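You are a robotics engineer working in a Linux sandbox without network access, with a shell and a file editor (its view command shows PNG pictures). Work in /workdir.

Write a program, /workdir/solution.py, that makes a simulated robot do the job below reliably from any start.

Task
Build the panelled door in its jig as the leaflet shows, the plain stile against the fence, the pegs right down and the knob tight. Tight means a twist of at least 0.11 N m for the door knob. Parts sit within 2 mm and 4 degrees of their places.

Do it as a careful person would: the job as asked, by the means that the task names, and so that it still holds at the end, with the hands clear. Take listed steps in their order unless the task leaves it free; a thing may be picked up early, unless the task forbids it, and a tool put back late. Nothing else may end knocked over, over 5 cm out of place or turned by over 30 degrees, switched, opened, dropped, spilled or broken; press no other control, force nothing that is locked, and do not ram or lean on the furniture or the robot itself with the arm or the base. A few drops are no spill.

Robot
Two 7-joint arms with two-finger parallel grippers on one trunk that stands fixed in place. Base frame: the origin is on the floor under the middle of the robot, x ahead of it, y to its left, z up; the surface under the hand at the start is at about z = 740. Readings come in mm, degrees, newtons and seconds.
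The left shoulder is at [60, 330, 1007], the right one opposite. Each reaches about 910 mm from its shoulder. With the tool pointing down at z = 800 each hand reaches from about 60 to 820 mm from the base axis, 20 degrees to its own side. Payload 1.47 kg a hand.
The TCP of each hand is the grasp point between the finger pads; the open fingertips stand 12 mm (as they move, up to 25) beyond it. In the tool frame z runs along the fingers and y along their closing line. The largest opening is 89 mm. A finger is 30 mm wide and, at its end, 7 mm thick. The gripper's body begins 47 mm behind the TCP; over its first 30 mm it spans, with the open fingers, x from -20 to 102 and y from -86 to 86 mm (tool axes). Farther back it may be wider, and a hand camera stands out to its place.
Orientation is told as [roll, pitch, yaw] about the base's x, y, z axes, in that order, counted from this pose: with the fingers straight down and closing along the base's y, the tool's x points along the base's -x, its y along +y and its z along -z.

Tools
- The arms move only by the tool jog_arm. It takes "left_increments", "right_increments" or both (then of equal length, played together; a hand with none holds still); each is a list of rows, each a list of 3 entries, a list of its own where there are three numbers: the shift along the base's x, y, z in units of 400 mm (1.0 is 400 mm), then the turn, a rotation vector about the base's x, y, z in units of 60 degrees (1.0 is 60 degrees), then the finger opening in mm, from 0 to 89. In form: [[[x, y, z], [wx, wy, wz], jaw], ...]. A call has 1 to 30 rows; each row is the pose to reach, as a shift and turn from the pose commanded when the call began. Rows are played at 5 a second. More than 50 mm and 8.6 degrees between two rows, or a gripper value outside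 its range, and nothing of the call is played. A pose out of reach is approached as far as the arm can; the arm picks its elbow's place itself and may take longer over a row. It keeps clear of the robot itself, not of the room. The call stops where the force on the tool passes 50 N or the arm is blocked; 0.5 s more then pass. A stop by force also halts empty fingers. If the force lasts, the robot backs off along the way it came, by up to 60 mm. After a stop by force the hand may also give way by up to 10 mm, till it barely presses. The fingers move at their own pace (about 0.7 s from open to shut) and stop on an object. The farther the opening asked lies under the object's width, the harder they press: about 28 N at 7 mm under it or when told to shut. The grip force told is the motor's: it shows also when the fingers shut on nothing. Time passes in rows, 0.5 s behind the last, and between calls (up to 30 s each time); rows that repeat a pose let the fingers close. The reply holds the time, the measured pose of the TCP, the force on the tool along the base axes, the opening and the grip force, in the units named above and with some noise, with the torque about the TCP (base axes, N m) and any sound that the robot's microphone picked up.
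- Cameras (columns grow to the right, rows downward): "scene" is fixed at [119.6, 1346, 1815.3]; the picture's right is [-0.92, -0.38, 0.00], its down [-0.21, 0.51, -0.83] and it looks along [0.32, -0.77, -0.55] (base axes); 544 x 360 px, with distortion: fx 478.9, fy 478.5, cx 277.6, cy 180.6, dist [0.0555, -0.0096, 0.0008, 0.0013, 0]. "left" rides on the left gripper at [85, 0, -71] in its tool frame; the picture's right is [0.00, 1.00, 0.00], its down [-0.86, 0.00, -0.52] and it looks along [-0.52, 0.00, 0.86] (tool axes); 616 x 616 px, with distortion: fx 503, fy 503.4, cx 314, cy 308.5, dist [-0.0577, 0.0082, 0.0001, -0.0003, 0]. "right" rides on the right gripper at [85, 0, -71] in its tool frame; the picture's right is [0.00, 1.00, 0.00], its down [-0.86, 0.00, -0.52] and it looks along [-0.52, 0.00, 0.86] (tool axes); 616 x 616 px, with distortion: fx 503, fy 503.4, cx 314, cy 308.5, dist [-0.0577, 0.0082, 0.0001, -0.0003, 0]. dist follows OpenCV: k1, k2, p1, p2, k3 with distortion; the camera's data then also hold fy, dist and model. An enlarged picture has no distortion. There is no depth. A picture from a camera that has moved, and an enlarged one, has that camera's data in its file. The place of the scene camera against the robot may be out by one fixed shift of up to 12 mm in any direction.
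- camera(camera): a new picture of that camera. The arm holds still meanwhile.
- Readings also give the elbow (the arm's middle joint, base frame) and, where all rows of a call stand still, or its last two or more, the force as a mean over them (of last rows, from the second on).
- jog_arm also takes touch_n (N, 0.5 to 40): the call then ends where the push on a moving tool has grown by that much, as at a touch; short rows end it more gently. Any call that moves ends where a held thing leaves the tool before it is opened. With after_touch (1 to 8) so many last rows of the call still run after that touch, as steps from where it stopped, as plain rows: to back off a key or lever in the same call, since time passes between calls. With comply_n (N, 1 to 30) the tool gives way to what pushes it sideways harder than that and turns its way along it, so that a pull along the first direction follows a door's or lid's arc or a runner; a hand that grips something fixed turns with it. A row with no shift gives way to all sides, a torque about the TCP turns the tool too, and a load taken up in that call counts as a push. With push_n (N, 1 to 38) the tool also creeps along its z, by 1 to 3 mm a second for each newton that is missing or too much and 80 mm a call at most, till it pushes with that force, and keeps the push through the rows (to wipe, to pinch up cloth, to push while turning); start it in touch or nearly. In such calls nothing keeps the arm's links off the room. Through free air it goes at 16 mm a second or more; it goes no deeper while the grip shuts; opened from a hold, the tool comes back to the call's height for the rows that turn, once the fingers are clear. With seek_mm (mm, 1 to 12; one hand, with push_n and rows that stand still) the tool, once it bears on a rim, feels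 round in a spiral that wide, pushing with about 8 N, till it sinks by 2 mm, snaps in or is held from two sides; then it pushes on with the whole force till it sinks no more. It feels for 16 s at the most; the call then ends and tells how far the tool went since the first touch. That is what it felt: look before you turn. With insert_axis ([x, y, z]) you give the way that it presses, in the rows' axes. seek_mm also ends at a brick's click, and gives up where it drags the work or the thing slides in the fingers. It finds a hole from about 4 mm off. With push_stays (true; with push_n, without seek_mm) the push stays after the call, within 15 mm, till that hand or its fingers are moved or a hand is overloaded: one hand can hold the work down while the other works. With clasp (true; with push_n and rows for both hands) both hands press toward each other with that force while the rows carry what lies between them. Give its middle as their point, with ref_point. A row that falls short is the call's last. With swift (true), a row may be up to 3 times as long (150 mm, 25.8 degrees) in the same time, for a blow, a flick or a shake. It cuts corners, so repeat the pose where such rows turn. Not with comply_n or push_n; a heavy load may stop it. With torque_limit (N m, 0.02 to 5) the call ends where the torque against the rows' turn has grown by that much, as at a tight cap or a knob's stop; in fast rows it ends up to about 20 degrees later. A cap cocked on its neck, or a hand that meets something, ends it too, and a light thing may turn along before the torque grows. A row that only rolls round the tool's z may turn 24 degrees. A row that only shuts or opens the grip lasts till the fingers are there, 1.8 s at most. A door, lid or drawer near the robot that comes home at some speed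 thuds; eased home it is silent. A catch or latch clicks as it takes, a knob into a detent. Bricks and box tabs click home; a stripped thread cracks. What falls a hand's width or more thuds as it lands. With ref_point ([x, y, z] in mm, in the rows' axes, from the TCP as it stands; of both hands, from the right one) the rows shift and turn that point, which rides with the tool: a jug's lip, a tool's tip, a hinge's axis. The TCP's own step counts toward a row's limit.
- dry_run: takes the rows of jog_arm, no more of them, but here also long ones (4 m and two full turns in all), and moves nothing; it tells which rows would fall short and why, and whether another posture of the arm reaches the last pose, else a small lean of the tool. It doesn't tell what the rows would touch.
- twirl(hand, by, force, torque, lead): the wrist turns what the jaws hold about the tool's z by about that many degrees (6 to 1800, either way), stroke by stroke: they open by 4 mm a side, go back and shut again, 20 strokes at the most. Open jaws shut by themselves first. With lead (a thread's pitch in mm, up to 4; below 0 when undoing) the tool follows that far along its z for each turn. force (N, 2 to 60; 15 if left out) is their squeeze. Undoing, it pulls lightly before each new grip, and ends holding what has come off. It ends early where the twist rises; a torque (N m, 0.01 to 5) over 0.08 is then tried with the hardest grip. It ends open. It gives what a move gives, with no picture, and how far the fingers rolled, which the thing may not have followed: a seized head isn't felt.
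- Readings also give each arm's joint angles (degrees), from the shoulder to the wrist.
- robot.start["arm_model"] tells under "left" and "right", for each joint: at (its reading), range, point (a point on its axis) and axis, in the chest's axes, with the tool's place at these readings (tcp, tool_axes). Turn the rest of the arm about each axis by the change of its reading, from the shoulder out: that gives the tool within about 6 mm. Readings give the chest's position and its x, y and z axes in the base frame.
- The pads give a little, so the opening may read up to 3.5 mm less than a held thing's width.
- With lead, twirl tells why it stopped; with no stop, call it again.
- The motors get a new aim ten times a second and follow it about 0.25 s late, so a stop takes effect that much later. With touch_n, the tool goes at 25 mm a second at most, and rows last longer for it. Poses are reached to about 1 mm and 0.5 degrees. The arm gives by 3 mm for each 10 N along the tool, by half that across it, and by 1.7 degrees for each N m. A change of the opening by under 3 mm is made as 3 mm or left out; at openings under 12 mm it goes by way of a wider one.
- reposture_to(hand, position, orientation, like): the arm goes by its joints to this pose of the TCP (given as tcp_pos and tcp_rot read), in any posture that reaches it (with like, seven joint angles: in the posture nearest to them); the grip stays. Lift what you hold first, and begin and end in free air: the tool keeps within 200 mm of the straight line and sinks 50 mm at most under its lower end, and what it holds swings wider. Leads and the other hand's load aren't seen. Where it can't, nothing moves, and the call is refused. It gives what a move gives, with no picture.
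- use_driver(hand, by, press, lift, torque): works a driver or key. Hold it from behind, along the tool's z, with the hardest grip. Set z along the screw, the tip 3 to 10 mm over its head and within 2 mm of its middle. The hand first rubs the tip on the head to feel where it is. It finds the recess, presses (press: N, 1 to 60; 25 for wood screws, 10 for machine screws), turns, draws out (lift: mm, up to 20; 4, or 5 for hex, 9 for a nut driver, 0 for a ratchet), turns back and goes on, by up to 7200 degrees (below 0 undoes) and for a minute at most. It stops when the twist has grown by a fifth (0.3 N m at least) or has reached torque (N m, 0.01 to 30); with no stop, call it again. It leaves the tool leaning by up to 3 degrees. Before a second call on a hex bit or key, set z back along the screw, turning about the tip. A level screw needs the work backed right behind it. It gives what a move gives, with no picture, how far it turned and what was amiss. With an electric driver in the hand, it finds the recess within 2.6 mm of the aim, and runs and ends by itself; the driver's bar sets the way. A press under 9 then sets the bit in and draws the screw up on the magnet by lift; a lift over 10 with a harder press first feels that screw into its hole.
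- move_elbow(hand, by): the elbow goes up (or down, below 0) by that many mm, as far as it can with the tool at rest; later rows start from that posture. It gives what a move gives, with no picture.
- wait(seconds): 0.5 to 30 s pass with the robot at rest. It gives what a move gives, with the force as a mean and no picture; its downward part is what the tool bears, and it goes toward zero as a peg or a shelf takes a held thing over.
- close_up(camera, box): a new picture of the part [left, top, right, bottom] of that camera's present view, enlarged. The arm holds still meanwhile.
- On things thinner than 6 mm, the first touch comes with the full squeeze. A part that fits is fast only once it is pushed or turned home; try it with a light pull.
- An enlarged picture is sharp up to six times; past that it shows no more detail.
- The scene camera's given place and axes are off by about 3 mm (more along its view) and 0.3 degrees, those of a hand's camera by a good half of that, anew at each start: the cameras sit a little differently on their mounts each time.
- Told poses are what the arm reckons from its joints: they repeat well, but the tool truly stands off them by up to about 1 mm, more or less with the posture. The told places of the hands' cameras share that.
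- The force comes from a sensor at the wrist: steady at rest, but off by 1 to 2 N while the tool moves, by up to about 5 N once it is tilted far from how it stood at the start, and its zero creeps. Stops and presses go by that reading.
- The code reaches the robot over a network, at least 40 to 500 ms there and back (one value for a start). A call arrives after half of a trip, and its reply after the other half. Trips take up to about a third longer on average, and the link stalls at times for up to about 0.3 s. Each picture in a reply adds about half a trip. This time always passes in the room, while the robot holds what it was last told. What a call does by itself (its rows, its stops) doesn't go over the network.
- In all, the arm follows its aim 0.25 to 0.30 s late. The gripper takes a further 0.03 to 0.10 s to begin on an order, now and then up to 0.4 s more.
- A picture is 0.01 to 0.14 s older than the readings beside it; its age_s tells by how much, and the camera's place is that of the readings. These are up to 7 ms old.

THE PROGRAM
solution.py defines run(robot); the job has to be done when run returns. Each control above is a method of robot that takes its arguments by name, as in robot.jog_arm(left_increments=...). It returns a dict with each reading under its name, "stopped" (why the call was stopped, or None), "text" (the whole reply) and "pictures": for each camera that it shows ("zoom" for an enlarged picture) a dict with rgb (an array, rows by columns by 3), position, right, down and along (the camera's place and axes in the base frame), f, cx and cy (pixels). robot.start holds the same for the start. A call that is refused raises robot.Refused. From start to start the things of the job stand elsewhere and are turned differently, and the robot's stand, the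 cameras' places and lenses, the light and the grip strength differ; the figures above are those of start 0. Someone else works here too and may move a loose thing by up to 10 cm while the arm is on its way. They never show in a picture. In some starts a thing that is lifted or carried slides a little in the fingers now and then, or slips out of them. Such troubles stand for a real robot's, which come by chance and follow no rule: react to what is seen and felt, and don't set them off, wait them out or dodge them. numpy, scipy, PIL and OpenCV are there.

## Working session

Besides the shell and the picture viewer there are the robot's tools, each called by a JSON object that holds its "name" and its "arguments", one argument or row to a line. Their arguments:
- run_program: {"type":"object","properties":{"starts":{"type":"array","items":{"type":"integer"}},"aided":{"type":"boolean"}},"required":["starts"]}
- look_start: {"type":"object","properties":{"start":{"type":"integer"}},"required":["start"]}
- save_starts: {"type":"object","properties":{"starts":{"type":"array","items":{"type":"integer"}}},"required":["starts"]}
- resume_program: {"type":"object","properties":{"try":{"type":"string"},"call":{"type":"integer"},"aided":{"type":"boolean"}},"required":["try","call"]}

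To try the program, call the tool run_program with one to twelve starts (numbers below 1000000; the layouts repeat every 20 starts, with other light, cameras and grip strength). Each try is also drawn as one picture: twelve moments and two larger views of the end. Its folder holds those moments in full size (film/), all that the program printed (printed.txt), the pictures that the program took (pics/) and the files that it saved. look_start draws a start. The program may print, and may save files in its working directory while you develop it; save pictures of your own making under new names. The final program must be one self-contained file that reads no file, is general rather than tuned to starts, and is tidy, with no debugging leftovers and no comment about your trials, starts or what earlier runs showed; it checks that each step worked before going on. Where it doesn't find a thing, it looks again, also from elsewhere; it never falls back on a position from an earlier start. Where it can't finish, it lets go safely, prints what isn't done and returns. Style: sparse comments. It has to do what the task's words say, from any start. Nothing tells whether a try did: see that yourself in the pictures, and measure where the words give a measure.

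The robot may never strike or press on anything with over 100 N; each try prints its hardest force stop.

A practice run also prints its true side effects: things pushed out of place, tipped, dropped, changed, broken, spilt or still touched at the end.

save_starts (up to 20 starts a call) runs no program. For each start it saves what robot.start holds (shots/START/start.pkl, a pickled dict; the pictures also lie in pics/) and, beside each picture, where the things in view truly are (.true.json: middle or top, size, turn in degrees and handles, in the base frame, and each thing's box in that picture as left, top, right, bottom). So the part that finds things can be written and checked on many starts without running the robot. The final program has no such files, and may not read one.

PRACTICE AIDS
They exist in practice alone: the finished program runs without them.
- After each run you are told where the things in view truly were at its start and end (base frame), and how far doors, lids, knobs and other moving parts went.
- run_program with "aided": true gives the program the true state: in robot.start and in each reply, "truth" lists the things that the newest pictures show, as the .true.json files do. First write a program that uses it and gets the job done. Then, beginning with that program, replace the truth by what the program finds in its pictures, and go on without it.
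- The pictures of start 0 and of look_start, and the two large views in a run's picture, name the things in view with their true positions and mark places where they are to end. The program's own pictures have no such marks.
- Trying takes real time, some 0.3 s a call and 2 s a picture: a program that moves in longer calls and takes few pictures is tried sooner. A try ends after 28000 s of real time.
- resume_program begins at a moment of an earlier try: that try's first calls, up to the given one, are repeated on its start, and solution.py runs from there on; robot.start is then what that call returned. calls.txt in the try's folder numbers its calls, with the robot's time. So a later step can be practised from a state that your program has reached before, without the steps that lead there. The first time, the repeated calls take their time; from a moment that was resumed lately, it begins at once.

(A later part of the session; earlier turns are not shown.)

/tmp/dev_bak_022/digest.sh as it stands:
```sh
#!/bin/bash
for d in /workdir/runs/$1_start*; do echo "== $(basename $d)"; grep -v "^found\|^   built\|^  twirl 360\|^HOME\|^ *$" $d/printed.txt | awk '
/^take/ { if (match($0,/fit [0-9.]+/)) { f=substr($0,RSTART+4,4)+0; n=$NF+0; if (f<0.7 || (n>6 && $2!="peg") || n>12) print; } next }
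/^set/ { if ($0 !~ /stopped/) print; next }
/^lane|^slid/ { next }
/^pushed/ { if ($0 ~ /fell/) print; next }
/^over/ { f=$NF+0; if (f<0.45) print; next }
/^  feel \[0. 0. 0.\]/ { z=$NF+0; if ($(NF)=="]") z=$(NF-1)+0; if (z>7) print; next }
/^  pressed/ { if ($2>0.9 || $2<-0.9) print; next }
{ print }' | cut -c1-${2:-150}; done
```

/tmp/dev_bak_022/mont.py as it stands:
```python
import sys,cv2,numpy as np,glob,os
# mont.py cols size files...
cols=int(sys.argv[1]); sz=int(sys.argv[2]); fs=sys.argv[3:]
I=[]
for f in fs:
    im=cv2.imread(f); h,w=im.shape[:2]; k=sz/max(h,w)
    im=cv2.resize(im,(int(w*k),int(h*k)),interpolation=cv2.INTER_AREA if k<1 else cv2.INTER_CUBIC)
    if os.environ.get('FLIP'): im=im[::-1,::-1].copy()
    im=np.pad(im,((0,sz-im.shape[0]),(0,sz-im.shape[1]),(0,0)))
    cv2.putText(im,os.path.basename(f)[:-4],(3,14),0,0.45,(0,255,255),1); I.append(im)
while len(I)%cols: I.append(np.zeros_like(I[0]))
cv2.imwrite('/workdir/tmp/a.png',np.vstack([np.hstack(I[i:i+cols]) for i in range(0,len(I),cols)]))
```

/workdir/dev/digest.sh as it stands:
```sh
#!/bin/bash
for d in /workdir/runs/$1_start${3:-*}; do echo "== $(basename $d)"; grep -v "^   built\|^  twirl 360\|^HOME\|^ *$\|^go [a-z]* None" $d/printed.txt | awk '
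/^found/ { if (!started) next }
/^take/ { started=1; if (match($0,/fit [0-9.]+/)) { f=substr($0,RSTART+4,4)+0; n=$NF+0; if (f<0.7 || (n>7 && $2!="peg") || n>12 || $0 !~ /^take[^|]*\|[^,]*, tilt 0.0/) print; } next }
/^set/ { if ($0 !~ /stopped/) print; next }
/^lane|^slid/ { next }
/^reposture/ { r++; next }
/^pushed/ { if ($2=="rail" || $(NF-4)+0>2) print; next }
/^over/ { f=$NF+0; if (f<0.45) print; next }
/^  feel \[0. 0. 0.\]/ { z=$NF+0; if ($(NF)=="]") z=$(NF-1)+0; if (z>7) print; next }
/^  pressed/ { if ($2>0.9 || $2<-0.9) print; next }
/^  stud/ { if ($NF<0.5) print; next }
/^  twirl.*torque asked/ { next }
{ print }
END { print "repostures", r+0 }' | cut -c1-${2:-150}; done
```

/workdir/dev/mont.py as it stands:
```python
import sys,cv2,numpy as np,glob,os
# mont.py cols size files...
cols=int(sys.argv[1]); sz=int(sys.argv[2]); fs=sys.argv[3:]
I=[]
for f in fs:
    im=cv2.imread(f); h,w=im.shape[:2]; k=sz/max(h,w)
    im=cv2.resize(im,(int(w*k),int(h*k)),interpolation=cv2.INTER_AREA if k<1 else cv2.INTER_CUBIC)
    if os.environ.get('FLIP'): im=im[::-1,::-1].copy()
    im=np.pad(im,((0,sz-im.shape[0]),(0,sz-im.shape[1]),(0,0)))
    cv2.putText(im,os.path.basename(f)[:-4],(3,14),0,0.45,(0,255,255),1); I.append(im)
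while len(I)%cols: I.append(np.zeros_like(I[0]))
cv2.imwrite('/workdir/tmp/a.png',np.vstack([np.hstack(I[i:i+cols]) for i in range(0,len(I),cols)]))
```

{"name": "run_program", "arguments": {
  "starts": [120,121,122,123,124,125,126,127,128,129,130,131]
}}

```text
start 120: the program ran to its end; ended at 817 s after 332 calls; force stops 0; side effects: none; picture: runs/039_start120/film.png
truly, at the start (base frame, mm): plain stile middle [640.0, 216.0, 749.0], turned -7.0 degrees; knob stile middle [631.0, -198.0, 755.0], turned 2.0 degrees; muntin middle [703.0, -523.0, 749.0], turned -157.0 degrees; door rail middle [685.0, 285.0, 749.0], turned 90.0 degrees; door panel middle [749.0, 373.0, 748.0], turned 8.0 degrees; door rail middle [710.0, -272.0, 749.0], turned -81.0 degrees; door panel middle [813.0, -363.0, 748.0], turned -179.0 degrees; walnut peg middle [620.0, 382.0, 760.0], turned 33.0 degrees; walnut peg middle [530.0, 370.0, 764.0], turned -90.0 degrees; walnut peg middle [530.0, 330.0, 764.0], turned -90.0 degrees; walnut peg middle [530.0, 290.0, 764.0], turned -90.0 degrees; door knob middle [493.0, -260.0, 754.0], turned 19.0 degrees
truly, at the end (base frame, mm): plain stile middle [735.0, 0.0, 761.0], turned -90.0 degrees; knob stile middle [575.0, 0.0, 767.0], turned 90.0 degrees; muntin middle [656.0, 0.0, 761.0], turned -90.0 degrees; door rail middle [655.0, 111.0, 761.0], turned 90.0 degrees; door panel middle [694.0, 0.0, 760.0], turned -90.0 degrees; door rail middle [655.0, -110.0, 761.0], turned -90.0 degrees; door panel middle [616.0, 0.0, 760.0], turned -90.0 degrees; walnut peg middle [730.0, 109.0, 772.0], turned 11.0 degrees; walnut peg middle [580.0, 110.0, 772.0], turned -124.0 degrees; walnut peg middle [580.0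, -108.0, 772.0], turned -124.0 degrees; walnut peg middle [730.0, -109.0, 772.0], turned -124.0 degrees; door knob middle [573.0, 0.0, 784.0], turned 50.0 degrees; leaflet middle [940.0, 93.0, 873.0], turned -98.0 degrees
ne (400.0, -480.0, 1040.0 | yaw -150.0, tilt 0.0) [-123.8, 49.8, 125.1, 122.5, -38.6, 91.2, -17.6]
go right None (634.1, 0.2, 1004.4 | yaw 180.0, tilt 16.2) [-107.5, -39.8, 120.7, 78.6, 30.0, 64.3, 14.8]
   built plain stile [0.1 0.5 0. ] 0.94
   built rail [ 0.9  0.9 -0. ] 0.96
   built rail [ 0.   0.2 -0. ] 1.00
   built knob stile [0.2 0.3 0.1] 1.00
square [0.2 0.3 0.1 0.6]
The door is built.

start 121: the program ran to its end; ended at 811 s after 373 calls; force stops 0; side effects: none; picture: runs/039_start121/film.png
truly, at the start (base frame, mm): plain stile middle [441.0, 111.0, 749.0], turned -179.0 degrees; knob stile middle [508.0, -320.0, 755.0], turned -8.0 degrees; muntin middle [513.0, -574.0, 749.0], turned -6.0 degrees; door rail middle [568.0, 183.0, 749.0], turned -99.0 degrees; door panel middle [565.0, 282.0, 748.0], turned 1.0 degrees; door rail middle [333.0, -197.0, 749.0], turned 180.0 degrees; door panel middle [442.0, -454.0, 748.0], turned -10.0 degrees; walnut peg middle [372.0, 383.0, 760.0], turned -36.0 degrees; walnut peg middle [380.0, 270.0, 764.0], turned -90.0 degrees; walnut peg middle [380.0, 230.0, 764.0], turned -90.0 degrees; walnut peg middle [380.0, 190.0, 764.0], turned -90.0 degrees; door knob middle [320.0, -369.0, 754.0], turned 135.0 degrees; leaflet middle [776.0, -180.0, 873.0], turned -95.0 degrees
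truly, at the end (base frame, mm): plain stile middle [585.0, -100.0, 761.0], turned -90.0 degrees; knob stile middle [501.0, -380.0, 752.0], turned -5.0 degrees; muntin middle [505.0, -101.0, 761.0], turned 90.0 degrees; door rail middle [505.0, 10.0, 761.0], turned 90.0 degrees; door panel middle [545.0, -100.0, 760.0], turned -90.0 degrees; door rail middle [505.0, -211.0, 761.0], turned -89.0 degrees; door panel middle [466.0, -100.0, 760.0], turned 90.0 degrees; walnut peg middle [372.0, 383.0, 760.0], turned -36.0 degrees; walnut peg middle [380.0, 270.0, 764.0], turned -90.0 degrees; walnut peg middle [380.0, 230.0, 764.0], turned -90.0 degrees; walnut peg middle [380.0, 190.0, 764.0], turned -90.0 degrees; door knob middle [320.0, -369.0, 754.0], turned 135.0 degrees; leaflet middle [776.0, -180.0, 873.0], turned -95.0 degrees
1.7, 89.4, 83.3, -47.8, 68.3, 31.9]
go right None (537.2, -125.9, 999.1 | yaw -30.0, tilt 26.2) [-33.7, 69.0, 99.5, 77.4, -43.9, 107.0, -94.8]
   built plain stile [0.4 0.3 0. ] 0.95
   built rail [0.3 0.3 0.1] 1.00
   built rail [ 0.1 -0.7  0.6] 0.97
Trying again: no knob stile is to be seen.
Not finished: no knob stile is to be seen. Not done: knob stile, peg, peg, peg, peg, knob, squaring up.

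start 122: the program ran to its end; ended at 889 s after 348 calls; force stops 0; side effects: none; picture: runs/039_start122/film.png
truly, at the start (base frame, mm): plain stile middle [620.0, 257.0, 749.0], turned -179.0 degrees; knob stile middle [578.0, -153.0, 755.0], turned -6.0 degrees; muntin middle [659.0, -420.0, 749.0], turned 179.0 degrees; door rail middle [613.0, 352.0, 749.0], turned 81.0 degrees; door panel middle [687.0, 480.0, 748.0], turned 166.0 degrees; door rail middle [654.0, -234.0, 749.0], turned -92.0 degrees; door panel middle [640.0, -316.0, 748.0], turned 0.0 degrees; walnut peg middle [556.0, 537.0, 760.0], turned -125.0 degrees; walnut peg middle [480.0, 420.0, 764.0], turned -90.0 degrees; walnut peg middle [480.0, 380.0, 764.0], turned -90.0 degrees; walnut peg middle [480.0, 340.0, 764.0], turned -90.0 degrees; door knob middle [490.0, -267.0, 754.0], turned 59.0 degrees
truly, at the end (base frame, mm): plain stile middle [685.0, 50.0, 761.0], turned -90.0 degrees; knob stile middle [525.0, 50.0, 767.0], turned 90.0 degrees; muntin middle [605.0, 50.0, 761.0], turned -90.0 degrees; door rail middle [605.0, 160.0, 761.0], turned 90.0 degrees; door panel middle [644.0, 50.0, 760.0], turned 90.0 degrees; door rail middle [605.0, -60.0, 761.0], turned -90.0 degrees; door panel middle [566.0, 51.0, 760.0], turned 90.0 degrees; walnut peg middle [530.0, -59.0, 772.0], turned 169.0 degrees; walnut peg middle [530.0, 159.0, 772.0], turned -147.0 degrees; walnut peg middle [680.0, 159.0, 772.0], turned -123.0 degrees; walnut peg middle [680.0, -59.0, 772.0], turned -123.0 degrees; door knob middle [523.0, 50.0, 784.0], turned 89.0 degrees; leaflet middle [896.0, -49.0, 873.0], turned -101.0 degrees
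 0.0) [34.7, 32.0, 8.0, 104.1, -6.1, 44.5, 46.0]
pushed knob stile right -0.6 [-14.9  -3.    5.7]
go right None (582.5, 49.9, 1004.4 | yaw 180.0, tilt 16.2) [35.6, 23.9, 4.5, 83.4, -13.6, 60.6, 44.7]
   built plain stile [0.1 0.4 0. ] 0.87
   built rail [ 2.5  0.3 -0.1] 0.96
   built rail [0.2 0.2 0. ] 1.00
   built knob stile [ 0.6  0.5 -0.1] 0.99
square [ 0.6  0.5 -0.1  0.2]
The door is built.

start 123: the program ran to its end; ended at 851 s after 326 calls; force stops 0; side effects: none; picture: runs/039_start123/film.png
truly, at the start (base frame, mm): plain stile middle [390.0, 200.0, 749.0], turned 179.0 degrees; knob stile middle [433.0, -242.0, 755.0], turned -3.0 degrees; muntin middle [473.0, -437.0, 749.0], turned 174.0 degrees; door rail middle [558.0, 302.0, 749.0], turned -103.0 degrees; door panel middle [505.0, 413.0, 748.0], turned 10.0 degrees; door rail middle [483.0, -540.0, 749.0], turned 104.0 degrees; door panel middle [485.0, -341.0, 748.0], turned 176.0 degrees; walnut peg middle [269.0, 364.0, 760.0], turned -128.0 degrees; walnut peg middle [359.0, 381.0, 760.0], turned -47.0 degrees; walnut peg middle [330.0, 330.0, 764.0], turned -90.0 degrees; walnut peg middle [381.0, 277.0, 760.0], turned 4.0 degrees; door knob middle [339.0, -350.0, 754.0], turned 38.0 degrees; leaflet middle [734.0, -134.0, 873.0], turned -83.0 degrees
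truly, at the end (base frame, mm): plain stile middle [535.0, 0.0, 761.0], turned -90.0 degrees; knob stile middle [375.0, 1.0, 767.0], turned 90.0 degrees; muntin middle [455.0, 0.0, 761.0], turned -90.0 degrees; door rail middle [455.0, -110.0, 761.0], turned -90.0 degrees; door panel middle [494.0, 0.0, 760.0], turned -90.0 degrees; door rail middle [455.0, 110.0, 761.0], turned 90.0 degrees; door panel middle [416.0, 1.0, 760.0], turned -90.0 degrees; walnut peg middle [380.0, 110.0, 772.0], turned -169.0 degrees; walnut peg middle [530.0, 109.0, 772.0], turned -79.0 degrees; walnut peg middle [380.0, -108.0, 772.0], turned -147.0 degrees; walnut peg middle [530.0, -109.0, 772.0], turned -34.0 degrees; door knob middle [373.0, 1.0, 784.0], turned 100.0 degrees; leaflet middle [734.0, -134.0, 873.0], turned -83.0 degrees
7, -21.0, 7.4, 125.6, 2.9, 75.4, -56.6] [-130.2, 43.6, 126.9, 123.5, -33.8, 86.9, -22.1]
go right None (485.4, -25.1, 999.1 | yaw -30.0, tilt 26.2) [-27.0, 54.0, 86.0, 84.4, -27.6, 92.1, -93.4]
   built plain stile [ 0.3  0.1 -0. ] 0.95
   built rail [ 0.7  0.6 -0.2] 0.99
   built rail [-0.7  0.3 -0.1] 1.00
   built knob stile [ 0.2  1.  -0.1] 1.00
square [ 0.2  1.  -0.1  0.4]
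The door is built.

start 124: the program ran to its end; ended at 796 s after 312 calls; force stops 0; side effects: none; picture: runs/039_start124/film.png
truly, at the start (base frame, mm): plain stile middle [489.0, 157.0, 749.0], turned 7.0 degrees; knob stile middle [508.0, -267.0, 755.0], turned 174.0 degrees; muntin middle [481.0, -535.0, 749.0], turned -10.0 degrees; door rail middle [543.0, 230.0, 749.0], turned 88.0 degrees; door panel middle [631.0, 339.0, 748.0], turned 20.0 degrees; door rail middle [535.0, -335.0, 749.0], turned -90.0 degrees; door panel middle [538.0, -425.0, 748.0], turned -11.0 degrees; walnut peg middle [452.0, 422.0, 760.0], turned -39.0 degrees; walnut peg middle [380.0, 320.0, 764.0], turned -90.0 degrees; walnut peg middle [380.0, 280.0, 764.0], turned -90.0 degrees; walnut peg middle [380.0, 240.0, 764.0], turned -90.0 degrees; door knob middle [375.0, -364.0, 754.0], turned -57.0 degrees; leaflet middle [820.0, -40.0, 873.0], turned -98.0 degrees
truly, at the end (base frame, mm): plain stile middle [585.0, -50.0, 761.0], turned -90.0 degrees; knob stile middle [425.0, -50.0, 767.0], turned 90.0 degrees; muntin middle [505.0, -50.0, 761.0], turned 90.0 degrees; door rail middle [505.0, 60.0, 761.0], turned 90.0 degrees; door panel middle [466.0, -50.0, 760.0], turned -90.0 degrees; door rail middle [505.0, -160.0, 761.0], turned -90.0 degrees; door panel middle [543.0, -50.0, 760.0], turned 90.0 degrees; walnut peg middle [430.0, -159.0, 772.0], turned -101.0 degrees; walnut peg middle [580.0, 59.0, 772.0], turned -123.0 degrees; walnut peg middle [430.0, 59.0, 772.0], turned -124.0 degrees; walnut peg middle [580.0, -159.0, 772.0], turned -123.0 degrees; door knob middle [423.0, -50.0, 784.0], turned -26.0 degrees; leaflet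 middle [820.0, -40.0, 873.0], turned -98.0 degrees
.1, 19.3, 56.7, 136.5, -28.2, 35.8, 61.4]
pushed knob stile right -0.4 [-16.5  -2.3   6.1]
go right None (537.2, -75.5, 999.1 | yaw -30.0, tilt 26.2) [-26.3, 56.5, 83.6, 74.4, -30.6, 98.6, -100.1]
   built plain stile [ 0.4  0.4 -0. ] 0.91
   built rail [0.6 0.1 0.1] 0.99
   built rail [-0.1  0.1 -0. ] 1.00
   built knob stile [ 0.5 -0.   0. ] 0.99
square [ 0.5 -0.   0.   0.1]
The door is built.

start 125: the program ran to its end; ended at 864 s after 332 calls; force stops 0; side effects: none; picture: runs/039_start125/film.png
truly, at the start (base frame, mm): plain stile middle [545.0, 264.0, 749.0], turned -1.0 degrees; knob stile middle [437.0, -171.0, 755.0], turned -177.0 degrees; muntin middle [601.0, -394.0, 749.0], turned -3.0 degrees; door rail middle [526.0, 343.0, 749.0], turned 93.0 degrees; door panel middle [581.0, 442.0, 748.0], turned 16.0 degrees; door rail middle [515.0, -235.0, 749.0], turned -92.0 degrees; door panel middle [522.0, -316.0, 748.0], turned 2.0 degrees; walnut peg middle [428.0, 556.0, 760.0], turned -162.0 degrees; walnut peg middle [380.0, 420.0, 764.0], turned -90.0 degrees; walnut peg middle [380.0, 380.0, 764.0], turned -90.0 degrees; walnut peg middle [380.0, 340.0, 764.0], turned -90.0 degrees; door knob middle [319.0, -318.0, 754.0], turned 156.0 degrees; leaflet middle [818.0, 2.0, 873.0], turned -83.0 degrees
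truly, at the end (base frame, mm): plain stile middle [585.0, 50.0, 761.0], turned -90.0 degrees; knob stile middle [425.0, 50.0, 767.0], turned 90.0 degrees; muntin middle [505.0, 51.0, 761.0], turned 90.0 degrees; door rail middle [505.0, 160.0, 761.0], turned 90.0 degrees; door panel middle [543.0, 50.0, 760.0], turned -90.0 degrees; door rail middle [505.0, -60.0, 761.0], turned -90.0 degrees; door panel middle [466.0, 51.0, 760.0], turned 90.0 degrees; walnut peg middle [430.0, 160.0, 772.0], turned 147.0 degrees; walnut peg middle [580.0, -59.0, 772.0], turned -147.0 degrees; walnut peg middle [580.0, 159.0, 772.0], turned -124.0 degrees; walnut peg middle [430.0, -58.0, 772.0], turned -146.0 degrees; door knob middle [423.0, 50.0, 784.0], turned -174.0 degrees; leaflet middle [818.0, 2.0, 873.0], turned -83.0 degrees
0.0) [-22.2, 22.6, 61.7, 135.8, -33.4, 38.1, 64.8]
pushed knob stile left 0.2 [-15.8  -0.5   3.1]
go left None (538.4, 76.5, 999.1 | yaw 30.0, tilt 26.2) [-26.3, 61.2, 88.9, 73.3, -36.1, 101.6, -97.3]
   built plain stile [ 0.3  0.5 -0.1] 0.95
   built rail [-0.4  0.3  0. ] 1.00
   built rail [ 0.1  0.2 -0. ] 0.99
   built knob stile [0.3 0.1 0.1] 0.99
square [0.3 0.1 0.1 0.3]
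The door is built.

start 126: the program ran to its end; ended at 915 s after 323 calls; force stops 0; side effects: none; picture: runs/039_start126/film.png
truly, at the start (base frame, mm): plain stile middle [478.0, 208.0, 749.0], turned -4.0 degrees; knob stile middle [490.0, -178.0, 755.0], turned 179.0 degrees; muntin middle [654.0, -495.0, 749.0], turned 178.0 degrees; door rail middle [570.0, 308.0, 749.0], turned 109.0 degrees; door panel middle [601.0, 473.0, 748.0], turned 80.0 degrees; door rail middle [521.0, -288.0, 749.0], turned -86.0 degrees; door panel middle [500.0, -369.0, 748.0], turned -2.0 degrees; walnut peg middle [481.0, 528.0, 760.0], turned -83.0 degrees; walnut peg middle [526.0, 475.0, 760.0], turned -114.0 degrees; walnut peg middle [380.0, 330.0, 764.0], turned -90.0 degrees; walnut peg middle [380.0, 290.0, 764.0], turned -90.0 degrees; door knob middle [466.0, -229.0, 754.0], turned -177.0 degrees
truly, at the end (base frame, mm): plain stile middle [585.0, 0.0, 761.0], turned -90.0 degrees; knob stile middle [425.0, 1.0, 767.0], turned 90.0 degrees; muntin middle [505.0, 0.0, 761.0], turned -90.0 degrees; door rail middle [505.0, 111.0, 761.0], turned 90.0 degrees; door panel middle [466.0, 0.0, 760.0], turned 90.0 degrees; door rail middle [505.0, -110.0, 761.0], turned -90.0 degrees; door panel middle [543.0, 0.0, 760.0], turned 90.0 degrees; walnut peg middle [430.0, 110.0, 772.0], turned -147.0 degrees; walnut peg middle [580.0, -109.0, 772.0], turned -169.0 degrees; walnut peg middle [580.0, 109.0, 772.0], turned -123.0 degrees; walnut peg middle [430.0, -108.0, 772.0], turned -124.0 degrees; door knob middle [423.0, 1.0, 784.0], turned -146.0 degrees; leaflet middle [802.0, -61.0, 873.0], turned -97.0 degrees
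t 0.0) [-10.6, 28.1, 56.7, 128.0, -36.0, 41.8, 70.7]
pushed knob stile left -0.2 [-13.6   4.6   5.5]
go left None (484.2, -1.1, 1004.4 | yaw 180.0, tilt 16.2) [-26.8, 9.0, 72.2, 110.5, -23.8, 57.1, 55.5]
   built plain stile [-0.   0.9  0. ] 0.97
   built rail [0.  1.2 0.1] 1.00
   built rail [-0.3  0.4 -0.1] 1.00
   built knob stile [0.  0.8 0.1] 1.00
square [0.  0.8 0.1 0.8]
The door is built.

start 127: the program ran to its end; ended at 892 s after 330 calls; force stops 0; side effects: none; picture: runs/039_start127/film.png
truly, at the start (base frame, mm): plain stile middle [496.0, 276.0, 749.0], turned 0.0 degrees; knob stile middle [619.0, -176.0, 755.0], turned -1.0 degrees; muntin middle [515.0, -370.0, 749.0], turned 4.0 degrees; door rail middle [512.0, 338.0, 749.0], turned 91.0 degrees; door panel middle [584.0, 447.0, 748.0], turned 25.0 degrees; door rail middle [625.0, -455.0, 749.0], turned 80.0 degrees; door panel middle [610.0, -252.0, 748.0], turned -4.0 degrees; walnut peg middle [463.0, 410.0, 760.0], turned -88.0 degrees; walnut peg middle [380.0, 420.0, 764.0], turned -90.0 degrees; walnut peg middle [380.0, 380.0, 764.0], turned -90.0 degrees; walnut peg middle [380.0, 340.0, 764.0], turned -90.0 degrees; door knob middle [390.0, -195.0, 754.0], turned 139.0 degrees; leaflet middle [825.0, 100.0, 873.0], turned -94.0 degrees
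truly, at the end (base frame, mm): plain stile middle [585.0, 50.0, 761.0], turned -90.0 degrees; knob stile middle [426.0, 50.0, 767.0], turned 90.0 degrees; muntin middle [505.0, 50.0, 761.0], turned 90.0 degrees; door rail middle [505.0, -60.0, 761.0], turned -90.0 degrees; door panel middle [544.0, 50.0, 760.0], turned -90.0 degrees; door rail middle [505.0, 160.0, 761.0], turned 90.0 degrees; door panel middle [466.0, 51.0, 760.0], turned 90.0 degrees; walnut peg middle [580.0, 159.0, 772.0], turned -124.0 degrees; walnut peg middle [580.0, -59.0, 772.0], turned -148.0 degrees; walnut peg middle [430.0, -58.0, 772.0], turned -146.0 degrees; walnut peg middle [430.0, 160.0, 772.0], turned -124.0 degrees; door knob middle [424.0, 50.0, 784.0], turned 171.0 degrees; leaflet middle [825.0, 100.0, 873.0], turned -94.0 degrees
6.2, 19.1, 55.8, 136.4, -27.5, 35.6, 61.2]
pushed knob stile left -0.2 [-16.    0.8   5.5]
go left None (537.4, 74.6, 999.1 | yaw 30.0, tilt 26.2) [-26.0, 54.1, 80.4, 74.6, -27.3, 97.3, -102.0]
   built plain stile [ 0.5  1.6 -0. ] 0.92
   built rail [ 1.2  0.3 -0. ] 0.99
   built rail [-0.   0.6 -0.1] 1.00
   built knob stile [ 0.8  0.8 -0.1] 0.91
square [ 0.8  0.8 -0.1  0.4]
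The door is built.

start 128: the program ran to its end; ended at 980 s after 384 calls; force stops 0; side effects: none; picture: runs/039_start128/film.png
truly, at the start (base frame, mm): plain stile middle [528.0, 200.0, 749.0], turned 172.0 degrees; knob stile middle [393.0, -207.0, 755.0], turned 178.0 degrees; muntin middle [368.0, -501.0, 749.0], turned 156.0 degrees; door rail middle [501.0, 278.0, 749.0], turned 88.0 degrees; door panel middle [474.0, 414.0, 748.0], turned -36.0 degrees; door rail middle [503.0, -280.0, 749.0], turned -94.0 degrees; door panel middle [499.0, -355.0, 748.0], turned 0.0 degrees; walnut peg middle [313.0, 454.0, 760.0], turned 109.0 degrees; walnut peg middle [330.0, 370.0, 764.0], turned -90.0 degrees; walnut peg middle [330.0, 330.0, 764.0], turned -90.0 degrees; walnut peg middle [330.0, 290.0, 764.0], turned -90.0 degrees; door knob middle [365.0, -365.0, 754.0], turned 123.0 degrees; leaflet middle [775.0, 47.0, 873.0], turned -90.0 degrees
truly, at the end (base frame, mm): plain stile middle [535.0, 0.0, 761.0], turned -90.0 degrees; knob stile middle [375.0, 0.0, 767.0], turned 90.0 degrees; muntin middle [455.0, 0.0, 761.0], turned -90.0 degrees; door rail middle [455.0, 110.0, 761.0], turned 90.0 degrees; door panel middle [493.0, 0.0, 760.0], turned -90.0 degrees; door rail middle [455.0, -110.0, 761.0], turned -90.0 degrees; door panel middle [416.0, 0.0, 760.0], turned 90.0 degrees; walnut peg middle [380.0, -109.0, 772.0], turned 11.0 degrees; walnut peg middle [530.0, 109.0, 772.0], turned -123.0 degrees; walnut peg middle [380.0, 109.0, 772.0], turned -124.0 degrees; walnut peg middle [530.0, -109.0, 772.0], turned -103.0 degrees; door knob middle [373.0, 0.0, 784.0], turned -176.0 degrees; leaflet middle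 [775.0, 47.0, 873.0], turned -90.0 degrees
 [-27.5, -20.8, 2.9, 125.6, 1.3, 75.2, -55.2] [-128.7, 45.4, 126.3, 123.5, -35.1, 87.7, -20.7]
go left None (486.8, 25.5, 999.1 | yaw 30.0, tilt 26.2) [-26.8, 65.0, 96.1, 83.4, -38.8, 97.5, -86.4]
   built plain stile [ 0.3 -0.3 -0. ] 0.94
   built rail [0.6 0.3 0. ] 0.99
   built rail [-0.1 -0.1 -0.1] 1.00
   built knob stile [ 0.1  0.1 -0. ] 0.99
square [ 0.1  0.1 -0.   0.1]
The door is built.

start 129: the program ran to its end; ended at 776 s after 302 calls; force stops 0; side effects: none; picture: runs/039_start129/film.png
truly, at the start (base frame, mm): plain stile middle [547.0, 265.0, 749.0], turned 1.0 degrees; knob stile middle [527.0, -168.0, 755.0], turned -2.0 degrees; muntin middle [542.0, -384.0, 749.0], turned 6.0 degrees; door rail middle [635.0, 335.0, 749.0], turned 90.0 degrees; door panel middle [774.0, 467.0, 748.0], turned 126.0 degrees; door rail middle [622.0, -233.0, 749.0], turned -88.0 degrees; door panel middle [652.0, -310.0, 748.0], turned 0.0 degrees; walnut peg middle [548.0, 531.0, 760.0], turned -114.0 degrees; walnut peg middle [480.0, 420.0, 764.0], turned -90.0 degrees; walnut peg middle [480.0, 380.0, 764.0], turned -90.0 degrees; walnut peg middle [480.0, 340.0, 764.0], turned -90.0 degrees; door knob middle [508.0, -302.0, 754.0], turned 8.0 degrees
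truly, at the end (base frame, mm): plain stile middle [685.0, 50.0, 761.0], turned -90.0 degrees; knob stile middle [525.0, 51.0, 767.0], turned 90.0 degrees; muntin middle [605.0, 50.0, 761.0], turned 90.0 degrees; door rail middle [605.0, 161.0, 761.0], turned 90.0 degrees; door panel middle [566.0, 51.0, 760.0], turned 90.0 degrees; door rail middle [605.0, -60.0, 761.0], turned -90.0 degrees; door panel middle [643.0, 50.0, 760.0], turned 90.0 degrees; walnut peg middle [530.0, -58.0, 772.0], turned -169.0 degrees; walnut peg middle [680.0, 159.0, 772.0], turned -123.0 degrees; walnut peg middle [530.0, 160.0, 772.0], turned -124.0 degrees; walnut peg middle [680.0, -59.0, 772.0], turned -123.0 degrees; door knob middle [523.0, 51.0, 784.0], turned 40.0 degrees; leaflet middle [898.0, -10.0, 873.0], turned -98.0 degrees
400.0, -480.0, 1040.0 | yaw -150.0, tilt 0.0) [-125.2, 48.4, 125.3, 122.8, -37.5, 90.1, -18.4]
go right None (583.5, 50.5, 1004.4 | yaw 180.0, tilt 16.2) [-104.4, -33.1, 129.9, 82.1, 18.4, 62.2, 26.7]
   built plain stile [ 0.1 -0.1  0. ] 0.91
   built rail [ 0.7  0.8 -0.2] 1.00
   built rail [-0.1  0.3 -0.3] 1.00
   built knob stile [0.2 1.  0.1] 1.00
square [0.2 1.  0.1 0.5]
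The door is built.

start 130: the program ran to its end; ended at 814 s after 329 calls; force stops 0; side effects: none; picture: runs/039_start130/film.png
truly, at the start (base frame, mm): plain stile middle [660.0, 153.0, 749.0], turned 3.0 degrees; knob stile middle [614.0, -248.0, 755.0], turned 1.0 degrees; muntin middle [595.0, -545.0, 749.0], turned 142.0 degrees; door rail middle [669.0, 230.0, 749.0], turned 93.0 degrees; door panel middle [659.0, 378.0, 748.0], turned -70.0 degrees; door rail middle [679.0, -324.0, 749.0], turned -82.0 degrees; door panel middle [695.0, -408.0, 748.0], turned -3.0 degrees; walnut peg middle [542.0, 391.0, 760.0], turned -160.0 degrees; walnut peg middle [530.0, 320.0, 764.0], turned -90.0 degrees; walnut peg middle [530.0, 280.0, 764.0], turned -90.0 degrees; walnut peg middle [516.0, 207.0, 760.0], turned 46.0 degrees; door knob middle [516.0, -324.0, 754.0], turned -70.0 degrees
truly, at the end (base frame, mm): plain stile middle [735.0, -49.0, 761.0], turned -90.0 degrees; knob stile middle [575.0, -49.0, 767.0], turned 90.0 degrees; muntin middle [655.0, -49.0, 761.0], turned -90.0 degrees; door rail middle [655.0, 61.0, 761.0], turned 90.0 degrees; door panel middle [693.0, -49.0, 760.0], turned -90.0 degrees; door rail middle [655.0, -159.0, 761.0], turned -90.0 degrees; door panel middle [616.0, -49.0, 760.0], turned 90.0 degrees; walnut peg middle [730.0, 60.0, 772.0], turned 169.0 degrees; walnut peg middle [580.0, 60.0, 772.0], turned -124.0 degrees; walnut peg middle [580.0, -158.0, 772.0], turned -124.0 degrees; walnut peg middle [730.0, -158.0, 772.0], turned 11.0 degrees; door knob middle [573.0, -49.0, 784.0], turned -39.0 degrees; leaflet middle [931.0, 38.0, 873.0], turned -93.0 degrees
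00.0, -480.0, 1040.0 | yaw -150.0, tilt 0.0) [-125.0, 48.7, 125.2, 122.8, -37.8, 90.2, -18.5]
go right None (634.2, -49.9, 1004.4 | yaw 180.0, tilt 16.2) [-106.3, -34.2, 119.3, 87.0, 26.8, 60.4, 11.4]
   built plain stile [-0.1  1.4  0.1] 0.92
   built rail [ 0.   1.1 -0. ] 0.97
   built rail [-0.3  0.8  0. ] 1.00
   built knob stile [0.3 0.6 0. ] 1.00
square [0.3 0.6 0.  0.9]
The door is built.

start 131: the program ran to its end; ended at 731 s after 366 calls; force stops 0; side effects: none; picture: runs/039_start131/film.png
truly, at the start (base frame, mm): plain stile middle [597.0, 270.0, 749.0], turned 2.0 degrees; knob stile middle [604.0, -156.0, 755.0], turned 1.0 degrees; muntin middle [604.0, -420.0, 749.0], turned 87.0 degrees; door rail middle [657.0, 343.0, 749.0], turned 91.0 degrees; door panel middle [692.0, 457.0, 748.0], turned 151.0 degrees; door rail middle [572.0, -249.0, 749.0], turned -95.0 degrees; door panel middle [790.0, -305.0, 748.0], turned -178.0 degrees; walnut peg middle [565.0, 510.0, 760.0], turned 6.0 degrees; walnut peg middle [480.0, 420.0, 764.0], turned -90.0 degrees; walnut peg middle [480.0, 380.0, 764.0], turned -90.0 degrees; walnut peg middle [480.0, 340.0, 764.0], turned -90.0 degrees; door knob middle [439.0, -287.0, 754.0], turned 74.0 degrees
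truly, at the end (base frame, mm): plain stile middle [685.0, 50.0, 761.0], turned -90.0 degrees; knob stile middle [604.0, -206.0, 752.0], turned 7.0 degrees; muntin middle [606.0, 50.0, 761.0], turned 90.0 degrees; door rail middle [605.0, 160.0, 761.0], turned 90.0 degrees; door panel middle [645.0, 51.0, 760.0], turned 90.0 degrees; door rail middle [605.0, -61.0, 761.0], turned -90.0 degrees; door panel middle [566.0, 49.0, 760.0], turned -90.0 degrees; walnut peg middle [480.0, 420.0, 764.0], turned -90.0 degrees; walnut peg middle [480.0, 380.0, 764.0], turned -90.0 degrees; walnut peg middle [480.0, 340.0, 764.0], turned -90.0 degrees; door knob middle [439.0, -287.0, 754.0], turned 74.0 degrees; leaflet middle [928.0, 74.0, 873.0], turned -78.0 degrees
110.7, 68.0, -92.4, 99.7, 49.5]
go right None (583.0, 50.7, 1004.4 | yaw 180.0, tilt 16.2) [-7.3, 69.7, 102.3, 77.5, -87.9, 101.1, 71.2]
   built plain stile [ 0.  -0.3 -0. ] 0.96
   built rail [ 0.4  0.6 -0.3] 0.99
   built rail [ 0.6 -0.5  0.1] 1.00
Trying again: no knob stile is to be seen.
Not finished: no knob stile is to be seen. Not done: knob stile, peg, peg, peg, peg, knob, squaring up.
```

```bash
cd /workdir; dev/digest.sh 039 170 121 | tail -50; dev/digest.sh 039 170 131 | tail -40; ls runs/039_start121 runs/039_start121/pics | head -80
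```

```text
== 039_start121
  caught -173.7 -173.7 [-7.8 -1.9  6.1] 0.53
  slanted -169.9 [-1.1 -0.5  4.4]
  caught -192.5 -189.8 [-1.  -0.6  3.7] 0.07
Trying again: the knob stile is no longer between the fingers.
Trying again: no knob stile is to be seen.
Trying again: no knob stile is to be seen.
Trying again: no knob stile is to be seen.
Trying again: no knob stile is to be seen.
Trying again: no knob stile is to be seen.
Not finished: no knob stile is to be seen. Not done: knob stile, peg, peg, peg, peg, knob, squaring up.
repostures 4
== 039_start131
Trying again: the muntin is no longer between the fingers.
found muntin (555.6, -326.0, 740.0 | yaw 86.2, tilt 0.0) 0.98
take muntin (491.4, 51.2, 752.0 | yaw 90.0, tilt 0.0) left fit 0.26 [-2.3 10.2 -0. ] (0.0, 0.0, 27.2 | yaw -0.0, tilt 0.0) 44 0.1
Trying again: the muntin is not where it was.
found muntin (485.7, 79.6, 752.0 | yaw 90.1, tilt 0.0) 0.96
Trying again: the knob stile is no longer between the fingers.
found knob stile (604.5, -155.1, 740.0 | yaw -0.3, tilt 0.0) 1.00
Trying again: the knob stile is no longer between the fingers.
Trying again: no knob stile is to be seen.
Trying again: no knob stile is to be seen.
Trying again: no knob stile is to be seen.
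Trying again: no knob stile is to be seen.
Not finished: no knob stile is to be seen. Not done: knob stile, peg, peg, peg, peg, knob, squaring up.
repostures 5
runs/039_start121:
calls.txt
film
film.png
pics
printed.txt
solution.py

runs/039_start121/pics:
000_left.json
000_left.png
000_right.json
000_right.png
000_scene.json
000_scene.png
007_left.json
007_left.png
012_left.json
012_left.png
014_right.json
014_right.png
019_right.json
019_right.png
022_right.json
022_right.png
033_right.json
033_right.png
036_right.json
036_right.png
054_right.json
054_right.png
059_left.json
059_left.png
073_right.json
073_right.png
077_left.json
077_left.png
089_right.json
089_right.png
093_left.json
093_left.png
105_right.json
105_right.png
109_right.json
109_right.png
120_right.json
120_right.png
124_left.json
124_left.png
136_right.json
136_right.png
138_right.json
138_right.png
156_right.json
156_right.png
159_right.json
159_right.png
170_right.json
170_right.png
172_right.json
172_right.png
193_right.json
193_right.png
196_right.json
196_right.png
207_right.json
207_right.png
209_right.json
209_right.png
227_right.json
227_right.png
230_right.json
230_right.png
237_right.json
237_right.png
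242_right.json
242_right.png
244_left.json
244_left.png
247_left.json
```

```bash
cd /workdir; grep -v "^   built" runs/039_start121/printed.txt | grep -n -B8 -A14 "no longer" | cut -c1-200; ls runs/039_start121/pics/*.png | sed 's/.*\///' | tr '\n' ' '; echo; sed -n 225,246p runs/039_start121/calls.txt | cut -c1-200
```

```text
105-  caught -192.5 -189.8 [-1.  -0.6  3.7] 0.07
106-slid panel -166.6 [-0.9 -0.6  4.1]
107-go right None (385.6, -100.6, 790.1 | yaw -179.9, tilt 0.0) [-28.4, 13.4, 61.7, 142.8, -22.3, 32.9, 51.5]
108-pushed panel right -0.0 [ 0.2 -0.2  0.5]
109-go right None (537.2, -125.9, 999.1 | yaw -30.0, tilt 26.2) [-33.9, 53.4, 82.8, 78.6, -27.6, 98.9, -105.2]
110-HOME panel [ 0.  -0.3  0. ]
111-go right None (507.1, -319.4, 821.9 | yaw 172.1, tilt 0.0) [-55.7, 17.0, 57.5, 131.6, -22.1, 41.2, 25.4]
112-take knob stile (507.1, -319.4, 740.0 | yaw -7.9, tilt 0.0) right fit 1.00 [ 0.3 -0.6 -0. ] (0.0, 0.0, 26.9 | yaw 180.0, tilt 0.0) 48 0.4
113:Trying again: the knob stile is no longer between the fingers.
114-go right None (438.4, -291.6, 1132.6 | yaw 180.0, tilt 26.2) [-42.5, -49.4, 31.3, 131.3, 32.2, 68.4, -20.9]
115-go right None (400.0, -480.0, 1040.0 | yaw -150.0, tilt 0.0) [-46.3, -22.0, 18.9, 125.5, 7.0, 75.8, -60.5]
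116-reposture right [-46.3, -22.0, 18.9, 125.5, 7.0, 75.8, -60.5] [-128.5, 45.2, 126.2, 123.2, -35.0, 87.9, -20.9]
117-go right None (583.7, -291.6, 1125.1 | yaw 180.0, tilt 4.2) [-116.0, -18.1, 106.8, 82.7, 17.7, 87.8, -8.1]
118-go left None (533.9, 379.2, 1175.6 | yaw 180.0, tilt 31.2) [-111.0, 44.7, 131.2, 113.6, -45.5, 69.8, 25.9]
119-go right None (400.0, -480.0, 1040.0 | yaw -150.0, tilt 0.0) [-126.7, 47.0, 125.5, 122.9, -36.2, 89.0, -19.8]
120-go left None (533.9, 59.2, 1175.6 | yaw 180.0, tilt 31.2) [-91.5, 8.5, 132.6, 98.9, -28.6, 64.4, 47.6]
121-go left None (400.0, 480.0, 1040.0 | yaw 150.0, tilt 0.0) [-116.2, 58.4, 124.5, 121.6, -45.2, 97.8, -11.3]
122-go right None (533.9, -580.8, 1175.6 | yaw 180.0, tilt 31.2) [-120.1, 41.0, 115.0, 101.0, -34.5, 66.1, -4.3]
123-go right None (533.9, -260.8, 1175.6 | yaw 180.0, tilt 31.2) [-121.4, 28.6, 144.1, 115.1, -31.6, 61.1, 30.6]
124-go left None (363.9, 379.2, 1175.6 | yaw 180.0, tilt 31.2) [-131.6, 68.0, 156.0, 133.2, -38.9, 83.7, 28.0]
125-go right None (400.0, -480.0, 1040.0 | yaw -150.0, tilt 0.0) [-125.2, 48.0, 125.3, 122.7, -37.5, 90.2, -18.8]
126-go left None (363.9, 59.2, 1175.6 | yaw 180.0, tilt 31.2) [-92.6, 30.8, 158.5, 116.6, -40.0, 81.1, 69.9]
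127-go left None (400.0, 480.0, 1040.0 | yaw 150.0, tilt 0.0) [-104.6, 72.7, 126.9, 119.9, -54.5, 110.3, -2.2]
000_left.png 000_right.png 000_scene.png 007_left.png 012_left.png 014_right.png 019_right.png 022_right.png 033_right.png 036_right.png 054_right.png 059_left.png 073_right.png 077_left.png 089_right.png 093_left.png 105_right.png 109_right.png 120_right.png 124_left.png 136_right.png 138_right.png 156_right.png 159_right.png 170_right.png 172_right.png 193_right.png 196_right.png 207_right.png 209_right.png 227_right.png 230_right.png 237_right.png 242_right.png 244_left.png 247_left.png 250_right.png 252_right.png 255_left.png 258_left.png 261_right.png 263_right.png 265_left.png 269_left.png 272_right.png 274_right.png 277_right.png 282_left.png 284_left.png 287_right.png 289_right.png 291_left.png 294_left.png 298_right.png 300_right.png 302_left.png 305_left.png 308_right.png 310_right.png 314_right.png 318_left.png 321_right.png 323_right.png 325_right.png 327_left.png 331_right.png 333_right.png 335_right.png 337_left.png 340_right.png 342_right.png 345_right.png 348_right.png 352_left.png 354_left.png 357_right.png 360_right.png 362_left.png 365_left.png 368_right.png 370_right.png 372_left.png 375_left.png 379_right.png 381_right.png 384_right.png 388_left.png 390_left.png 394_right.png 396_right.png 398_left.png 401_left.png 404_right.png 406_right.png 408_left.png 411_left.png 415_right.png 417_right.png 420_right.png 
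225 476.8 s jog_arm
226 476.9 s camera
227 479.0 s jog_arm
228 481.5 s jog_arm
229 481.6 s camera
230 485.0 s jog_arm
231 487.4 s jog_arm
232 487.5 s camera
233 490.0 s jog_arm
234 490.1 s camera
235 501.1 s jog_arm
236 502.1 s jog_arm
237 502.2 s camera
238 505.7 s jog_arm
239 509.9 s jog_arm
240 512.0 s jog_arm
241 512.0 s camera
242 514.6 s jog_arm
243 514.6 s camera
244 517.4 s jog_arm
245 519.5 s jog_arm
246 519.5 s camera
```

```bash
cd /workdir; grep -v "^   built" runs/039_start131/printed.txt | grep -B5 -A8 "no longer" | cut -c1-200; ls runs/039_start131/pics/*.png | sed 's/.*\///' | tr '\n' ' '
```

```text
go left None (584.0, 49.8, 1004.4 | yaw 180.0, tilt 16.2) [-25.7, 27.1, 69.0, 97.7, -39.8, 63.3, 53.7]
HOME panel [ 0.  -0.2 -0. ]
go left None (400.0, 480.0, 1040.0 | yaw 150.0, tilt 0.0) [-115.5, 59.5, 124.6, 121.5, -45.7, 98.5, -10.6]
go right None (603.0, -419.3, 822.2 | yaw -93.5, tilt 0.0) [-65.9, 55.1, 72.0, 104.0, -57.7, 67.6, -61.0]
take muntin (603.0, -419.3, 740.0 | yaw 86.5, tilt 0.0) right fit 1.00 [ 0.4 -0.9 -0. ] (0.0, 0.0, 27.2 | yaw 180.0, tilt 0.0) 44 0.3
Trying again: the muntin is no longer between the fingers.
go right None (569.1, -327.7, 1132.6 | yaw -90.0, tilt 26.2) [-70.5, 50.4, 102.5, 80.9, -26.6, 95.1, -65.3]
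go right None (569.1, -182.4, 1125.1 | yaw -90.0, tilt 4.2) [-42.3, 36.6, 88.8, 75.2, -34.0, 98.6, -51.4]
found muntin (555.6, -326.0, 740.0 | yaw 86.2, tilt 0.0) 0.98
go right None (584.3, 49.7, 1004.4 | yaw 180.0, tilt 16.2) [1.4, 34.6, 53.6, 80.6, -42.0, 69.9, 59.5]
go right None (555.6, -326.0, 822.2 | yaw -93.8, tilt 0.0) [-64.9, 45.2, 73.4, 118.0, -52.2, 59.2, -50.8]
take muntin (555.6, -326.0, 740.0 | yaw 86.2, tilt 0.0) right fit 1.00 [-0.3  0.3 -0. ] (0.0, 0.0, 27.2 | yaw 180.0, tilt 0.0) 44 0.3
go right None (492.0, 50.6, 791.2 | yaw -90.1, tilt 0.0) [-6.6, 54.2, 61.4, 98.5, -54.1, 62.0, -16.7]
set muntin stopped in r [0.3 0.8 3.8] [0.  0.2 0.5]
--
go left None (583.9, 49.7, 1004.4 | yaw 180.0, tilt 16.2) [-28.3, 31.6, 74.6, 97.1, -45.2, 66.3, 56.4]
HOME panel [-0.2 -0.4 -0. ]
go left None (400.0, 480.0, 1040.0 | yaw 150.0, tilt 0.0) [-112.3, 62.4, 124.6, 120.6, -47.9, 101.7, -8.7]
go right None (605.0, -155.8, 821.9 | yaw -179.2, tilt 0.0) [-30.3, 48.2, 60.6, 99.4, -47.4, 62.1, 45.8]
take knob stile (605.0, -155.8, 740.0 | yaw 0.8, tilt 0.0) right fit 1.00 [-0.9  0.3  0. ] (0.0, 0.0, 26.9 | yaw 180.0, tilt 0.0) 48 0.4
Trying again: the knob stile is no longer between the fingers.
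go right None (550.7, -153.9, 1132.6 | yaw 180.0, tilt 26.2) [-79.7, 26.4, 119.2, 107.4, -42.1, 68.1, 47.9]
go right None (524.5, -108.0, 1125.1 | yaw -30.0, tilt 4.2) [-29.5, 50.2, 103.6, 72.5, -49.1, 111.8, -93.4]
found knob stile (604.5, -155.1, 740.0 | yaw -0.3, tilt 0.0) 1.00
go right None (584.2, 49.7, 1004.4 | yaw 180.0, tilt 16.2) [-3.4, 39.7, 63.7, 79.8, -49.9, 73.9, 62.7]
go right None (604.5, -155.1, 821.9 | yaw 179.7, tilt 0.0) [-30.9, 49.1, 61.9, 99.4, -48.6, 62.9, 47.7]
take knob stile (604.5, -155.1, 740.0 | yaw -0.3, tilt 0.0) right fit 1.00 [-0.1 -0.4  0. ] (0.0, 0.0, 26.9 | yaw 180.0, tilt 0.0) 48 0.4
Trying again: the knob stile is no longer between the fingers.
go right None (531.1, -133.8, 1132.6 | yaw -150.0, tilt 26.2) [-75.2, 39.7, 119.9, 110.6, -43.5, 67.1, 22.6]
go right None (497.8, -61.2, 1125.1 | yaw -30.0, tilt 4.2) [-24.2, 49.7, 103.2, 73.0, -48.0, 110.9, -87.7]
go right None (400.0, -480.0, 1040.0 | yaw -150.0, tilt 0.0) [-112.0, 63.1, 124.8, 120.8, -48.4, 101.8, -8.1]
go left None (533.9, 530.6, 1175.6 | yaw 180.0, tilt 31.2) [-108.4, 56.6, 123.3, 104.0, -54.0, 78.0, 12.5]
go left None (533.9, 210.6, 1175.6 | yaw 180.0, tilt 31.2) [-93.5, 34.6, 132.2, 110.9, -46.5, 71.1, 45.5]
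go right None (533.9, -429.4, 1175.6 | yaw 180.0, tilt 31.2) [-107.0, 52.7, 128.6, 111.3, -52.6, 75.6, 24.3]
go left None (400.0, 480.0, 1040.0 | yaw 150.0, tilt 0.0) [-111.1, 64.5, 125.0, 120.7, -49.1, 103.0, -7.4]
go right None (533.9, -109.4, 1175.6 | yaw 180.0, tilt 31.2) [-83.3, 20.8, 127.1, 103.7, -39.9, 68.3, 50.5]
000_left.png 000_right.png 000_scene.png 011_left.png 013_left.png 016_right.png 020_right.png 023_left.png 035_left.png 037_left.png 054_left.png 057_left.png 067_left.png 070_left.png 080_left.png 085_right.png 095_right.png 100_left.png 113_left.png 116_left.png 127_left.png 129_left.png 147_left.png 150_right.png 158_right.png 160_right.png 162_right.png 165_right.png 174_right.png 178_left.png 182_left.png 184_left.png 186_left.png 188_left.png 197_left.png 199_left.png 215_left.png 218_right.png 228_right.png 231_left.png 246_left.png 249_right.png 256_right.png 259_right.png 263_right.png 265_right.png 272_right.png 274_right.png 278_left.png 280_left.png 282_right.png 285_right.png 288_left.png 290_left.png 293_right.png 296_right.png 299_left.png 301_left.png 303_right.png 306_right.png 309_right.png 313_left.png 315_left.png 317_right.png 320_right.png 323_left.png 326_left.png 328_right.png 331_right.png 334_left.png 336_left.png 338_right.png 341_right.png 344_right.png 348_left.png 350_left.png 352_right.png 355_right.png 357_left.png 360_left.png 363_right.png 366_right.png 368_left.png 371_left.png 373_right.png 376_right.png 379_right.png 383_left.png 385_left.png 387_right.png 390_right.png 393_left.png 395_left.png 397_right.png 401_right.png 404_left.png 406_left.png 408_right.png 411_right.png 413_right.png 
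```

```bash
cd /workdir; python dev/mont.py 2 616 runs/039_start121/pics/237_right.png runs/039_start121/pics/242_right.png runs/039_start131/pics/263_right.png runs/039_start131/pics/272_right.png; python dev/mont.py 2 616 runs/039_start121/pics/237_right.png runs/039_start121/pics/242_right.png runs/039_start131/pics/272_right.png runs/039_start131/pics/274_right.png
```

```text
(no output)
```

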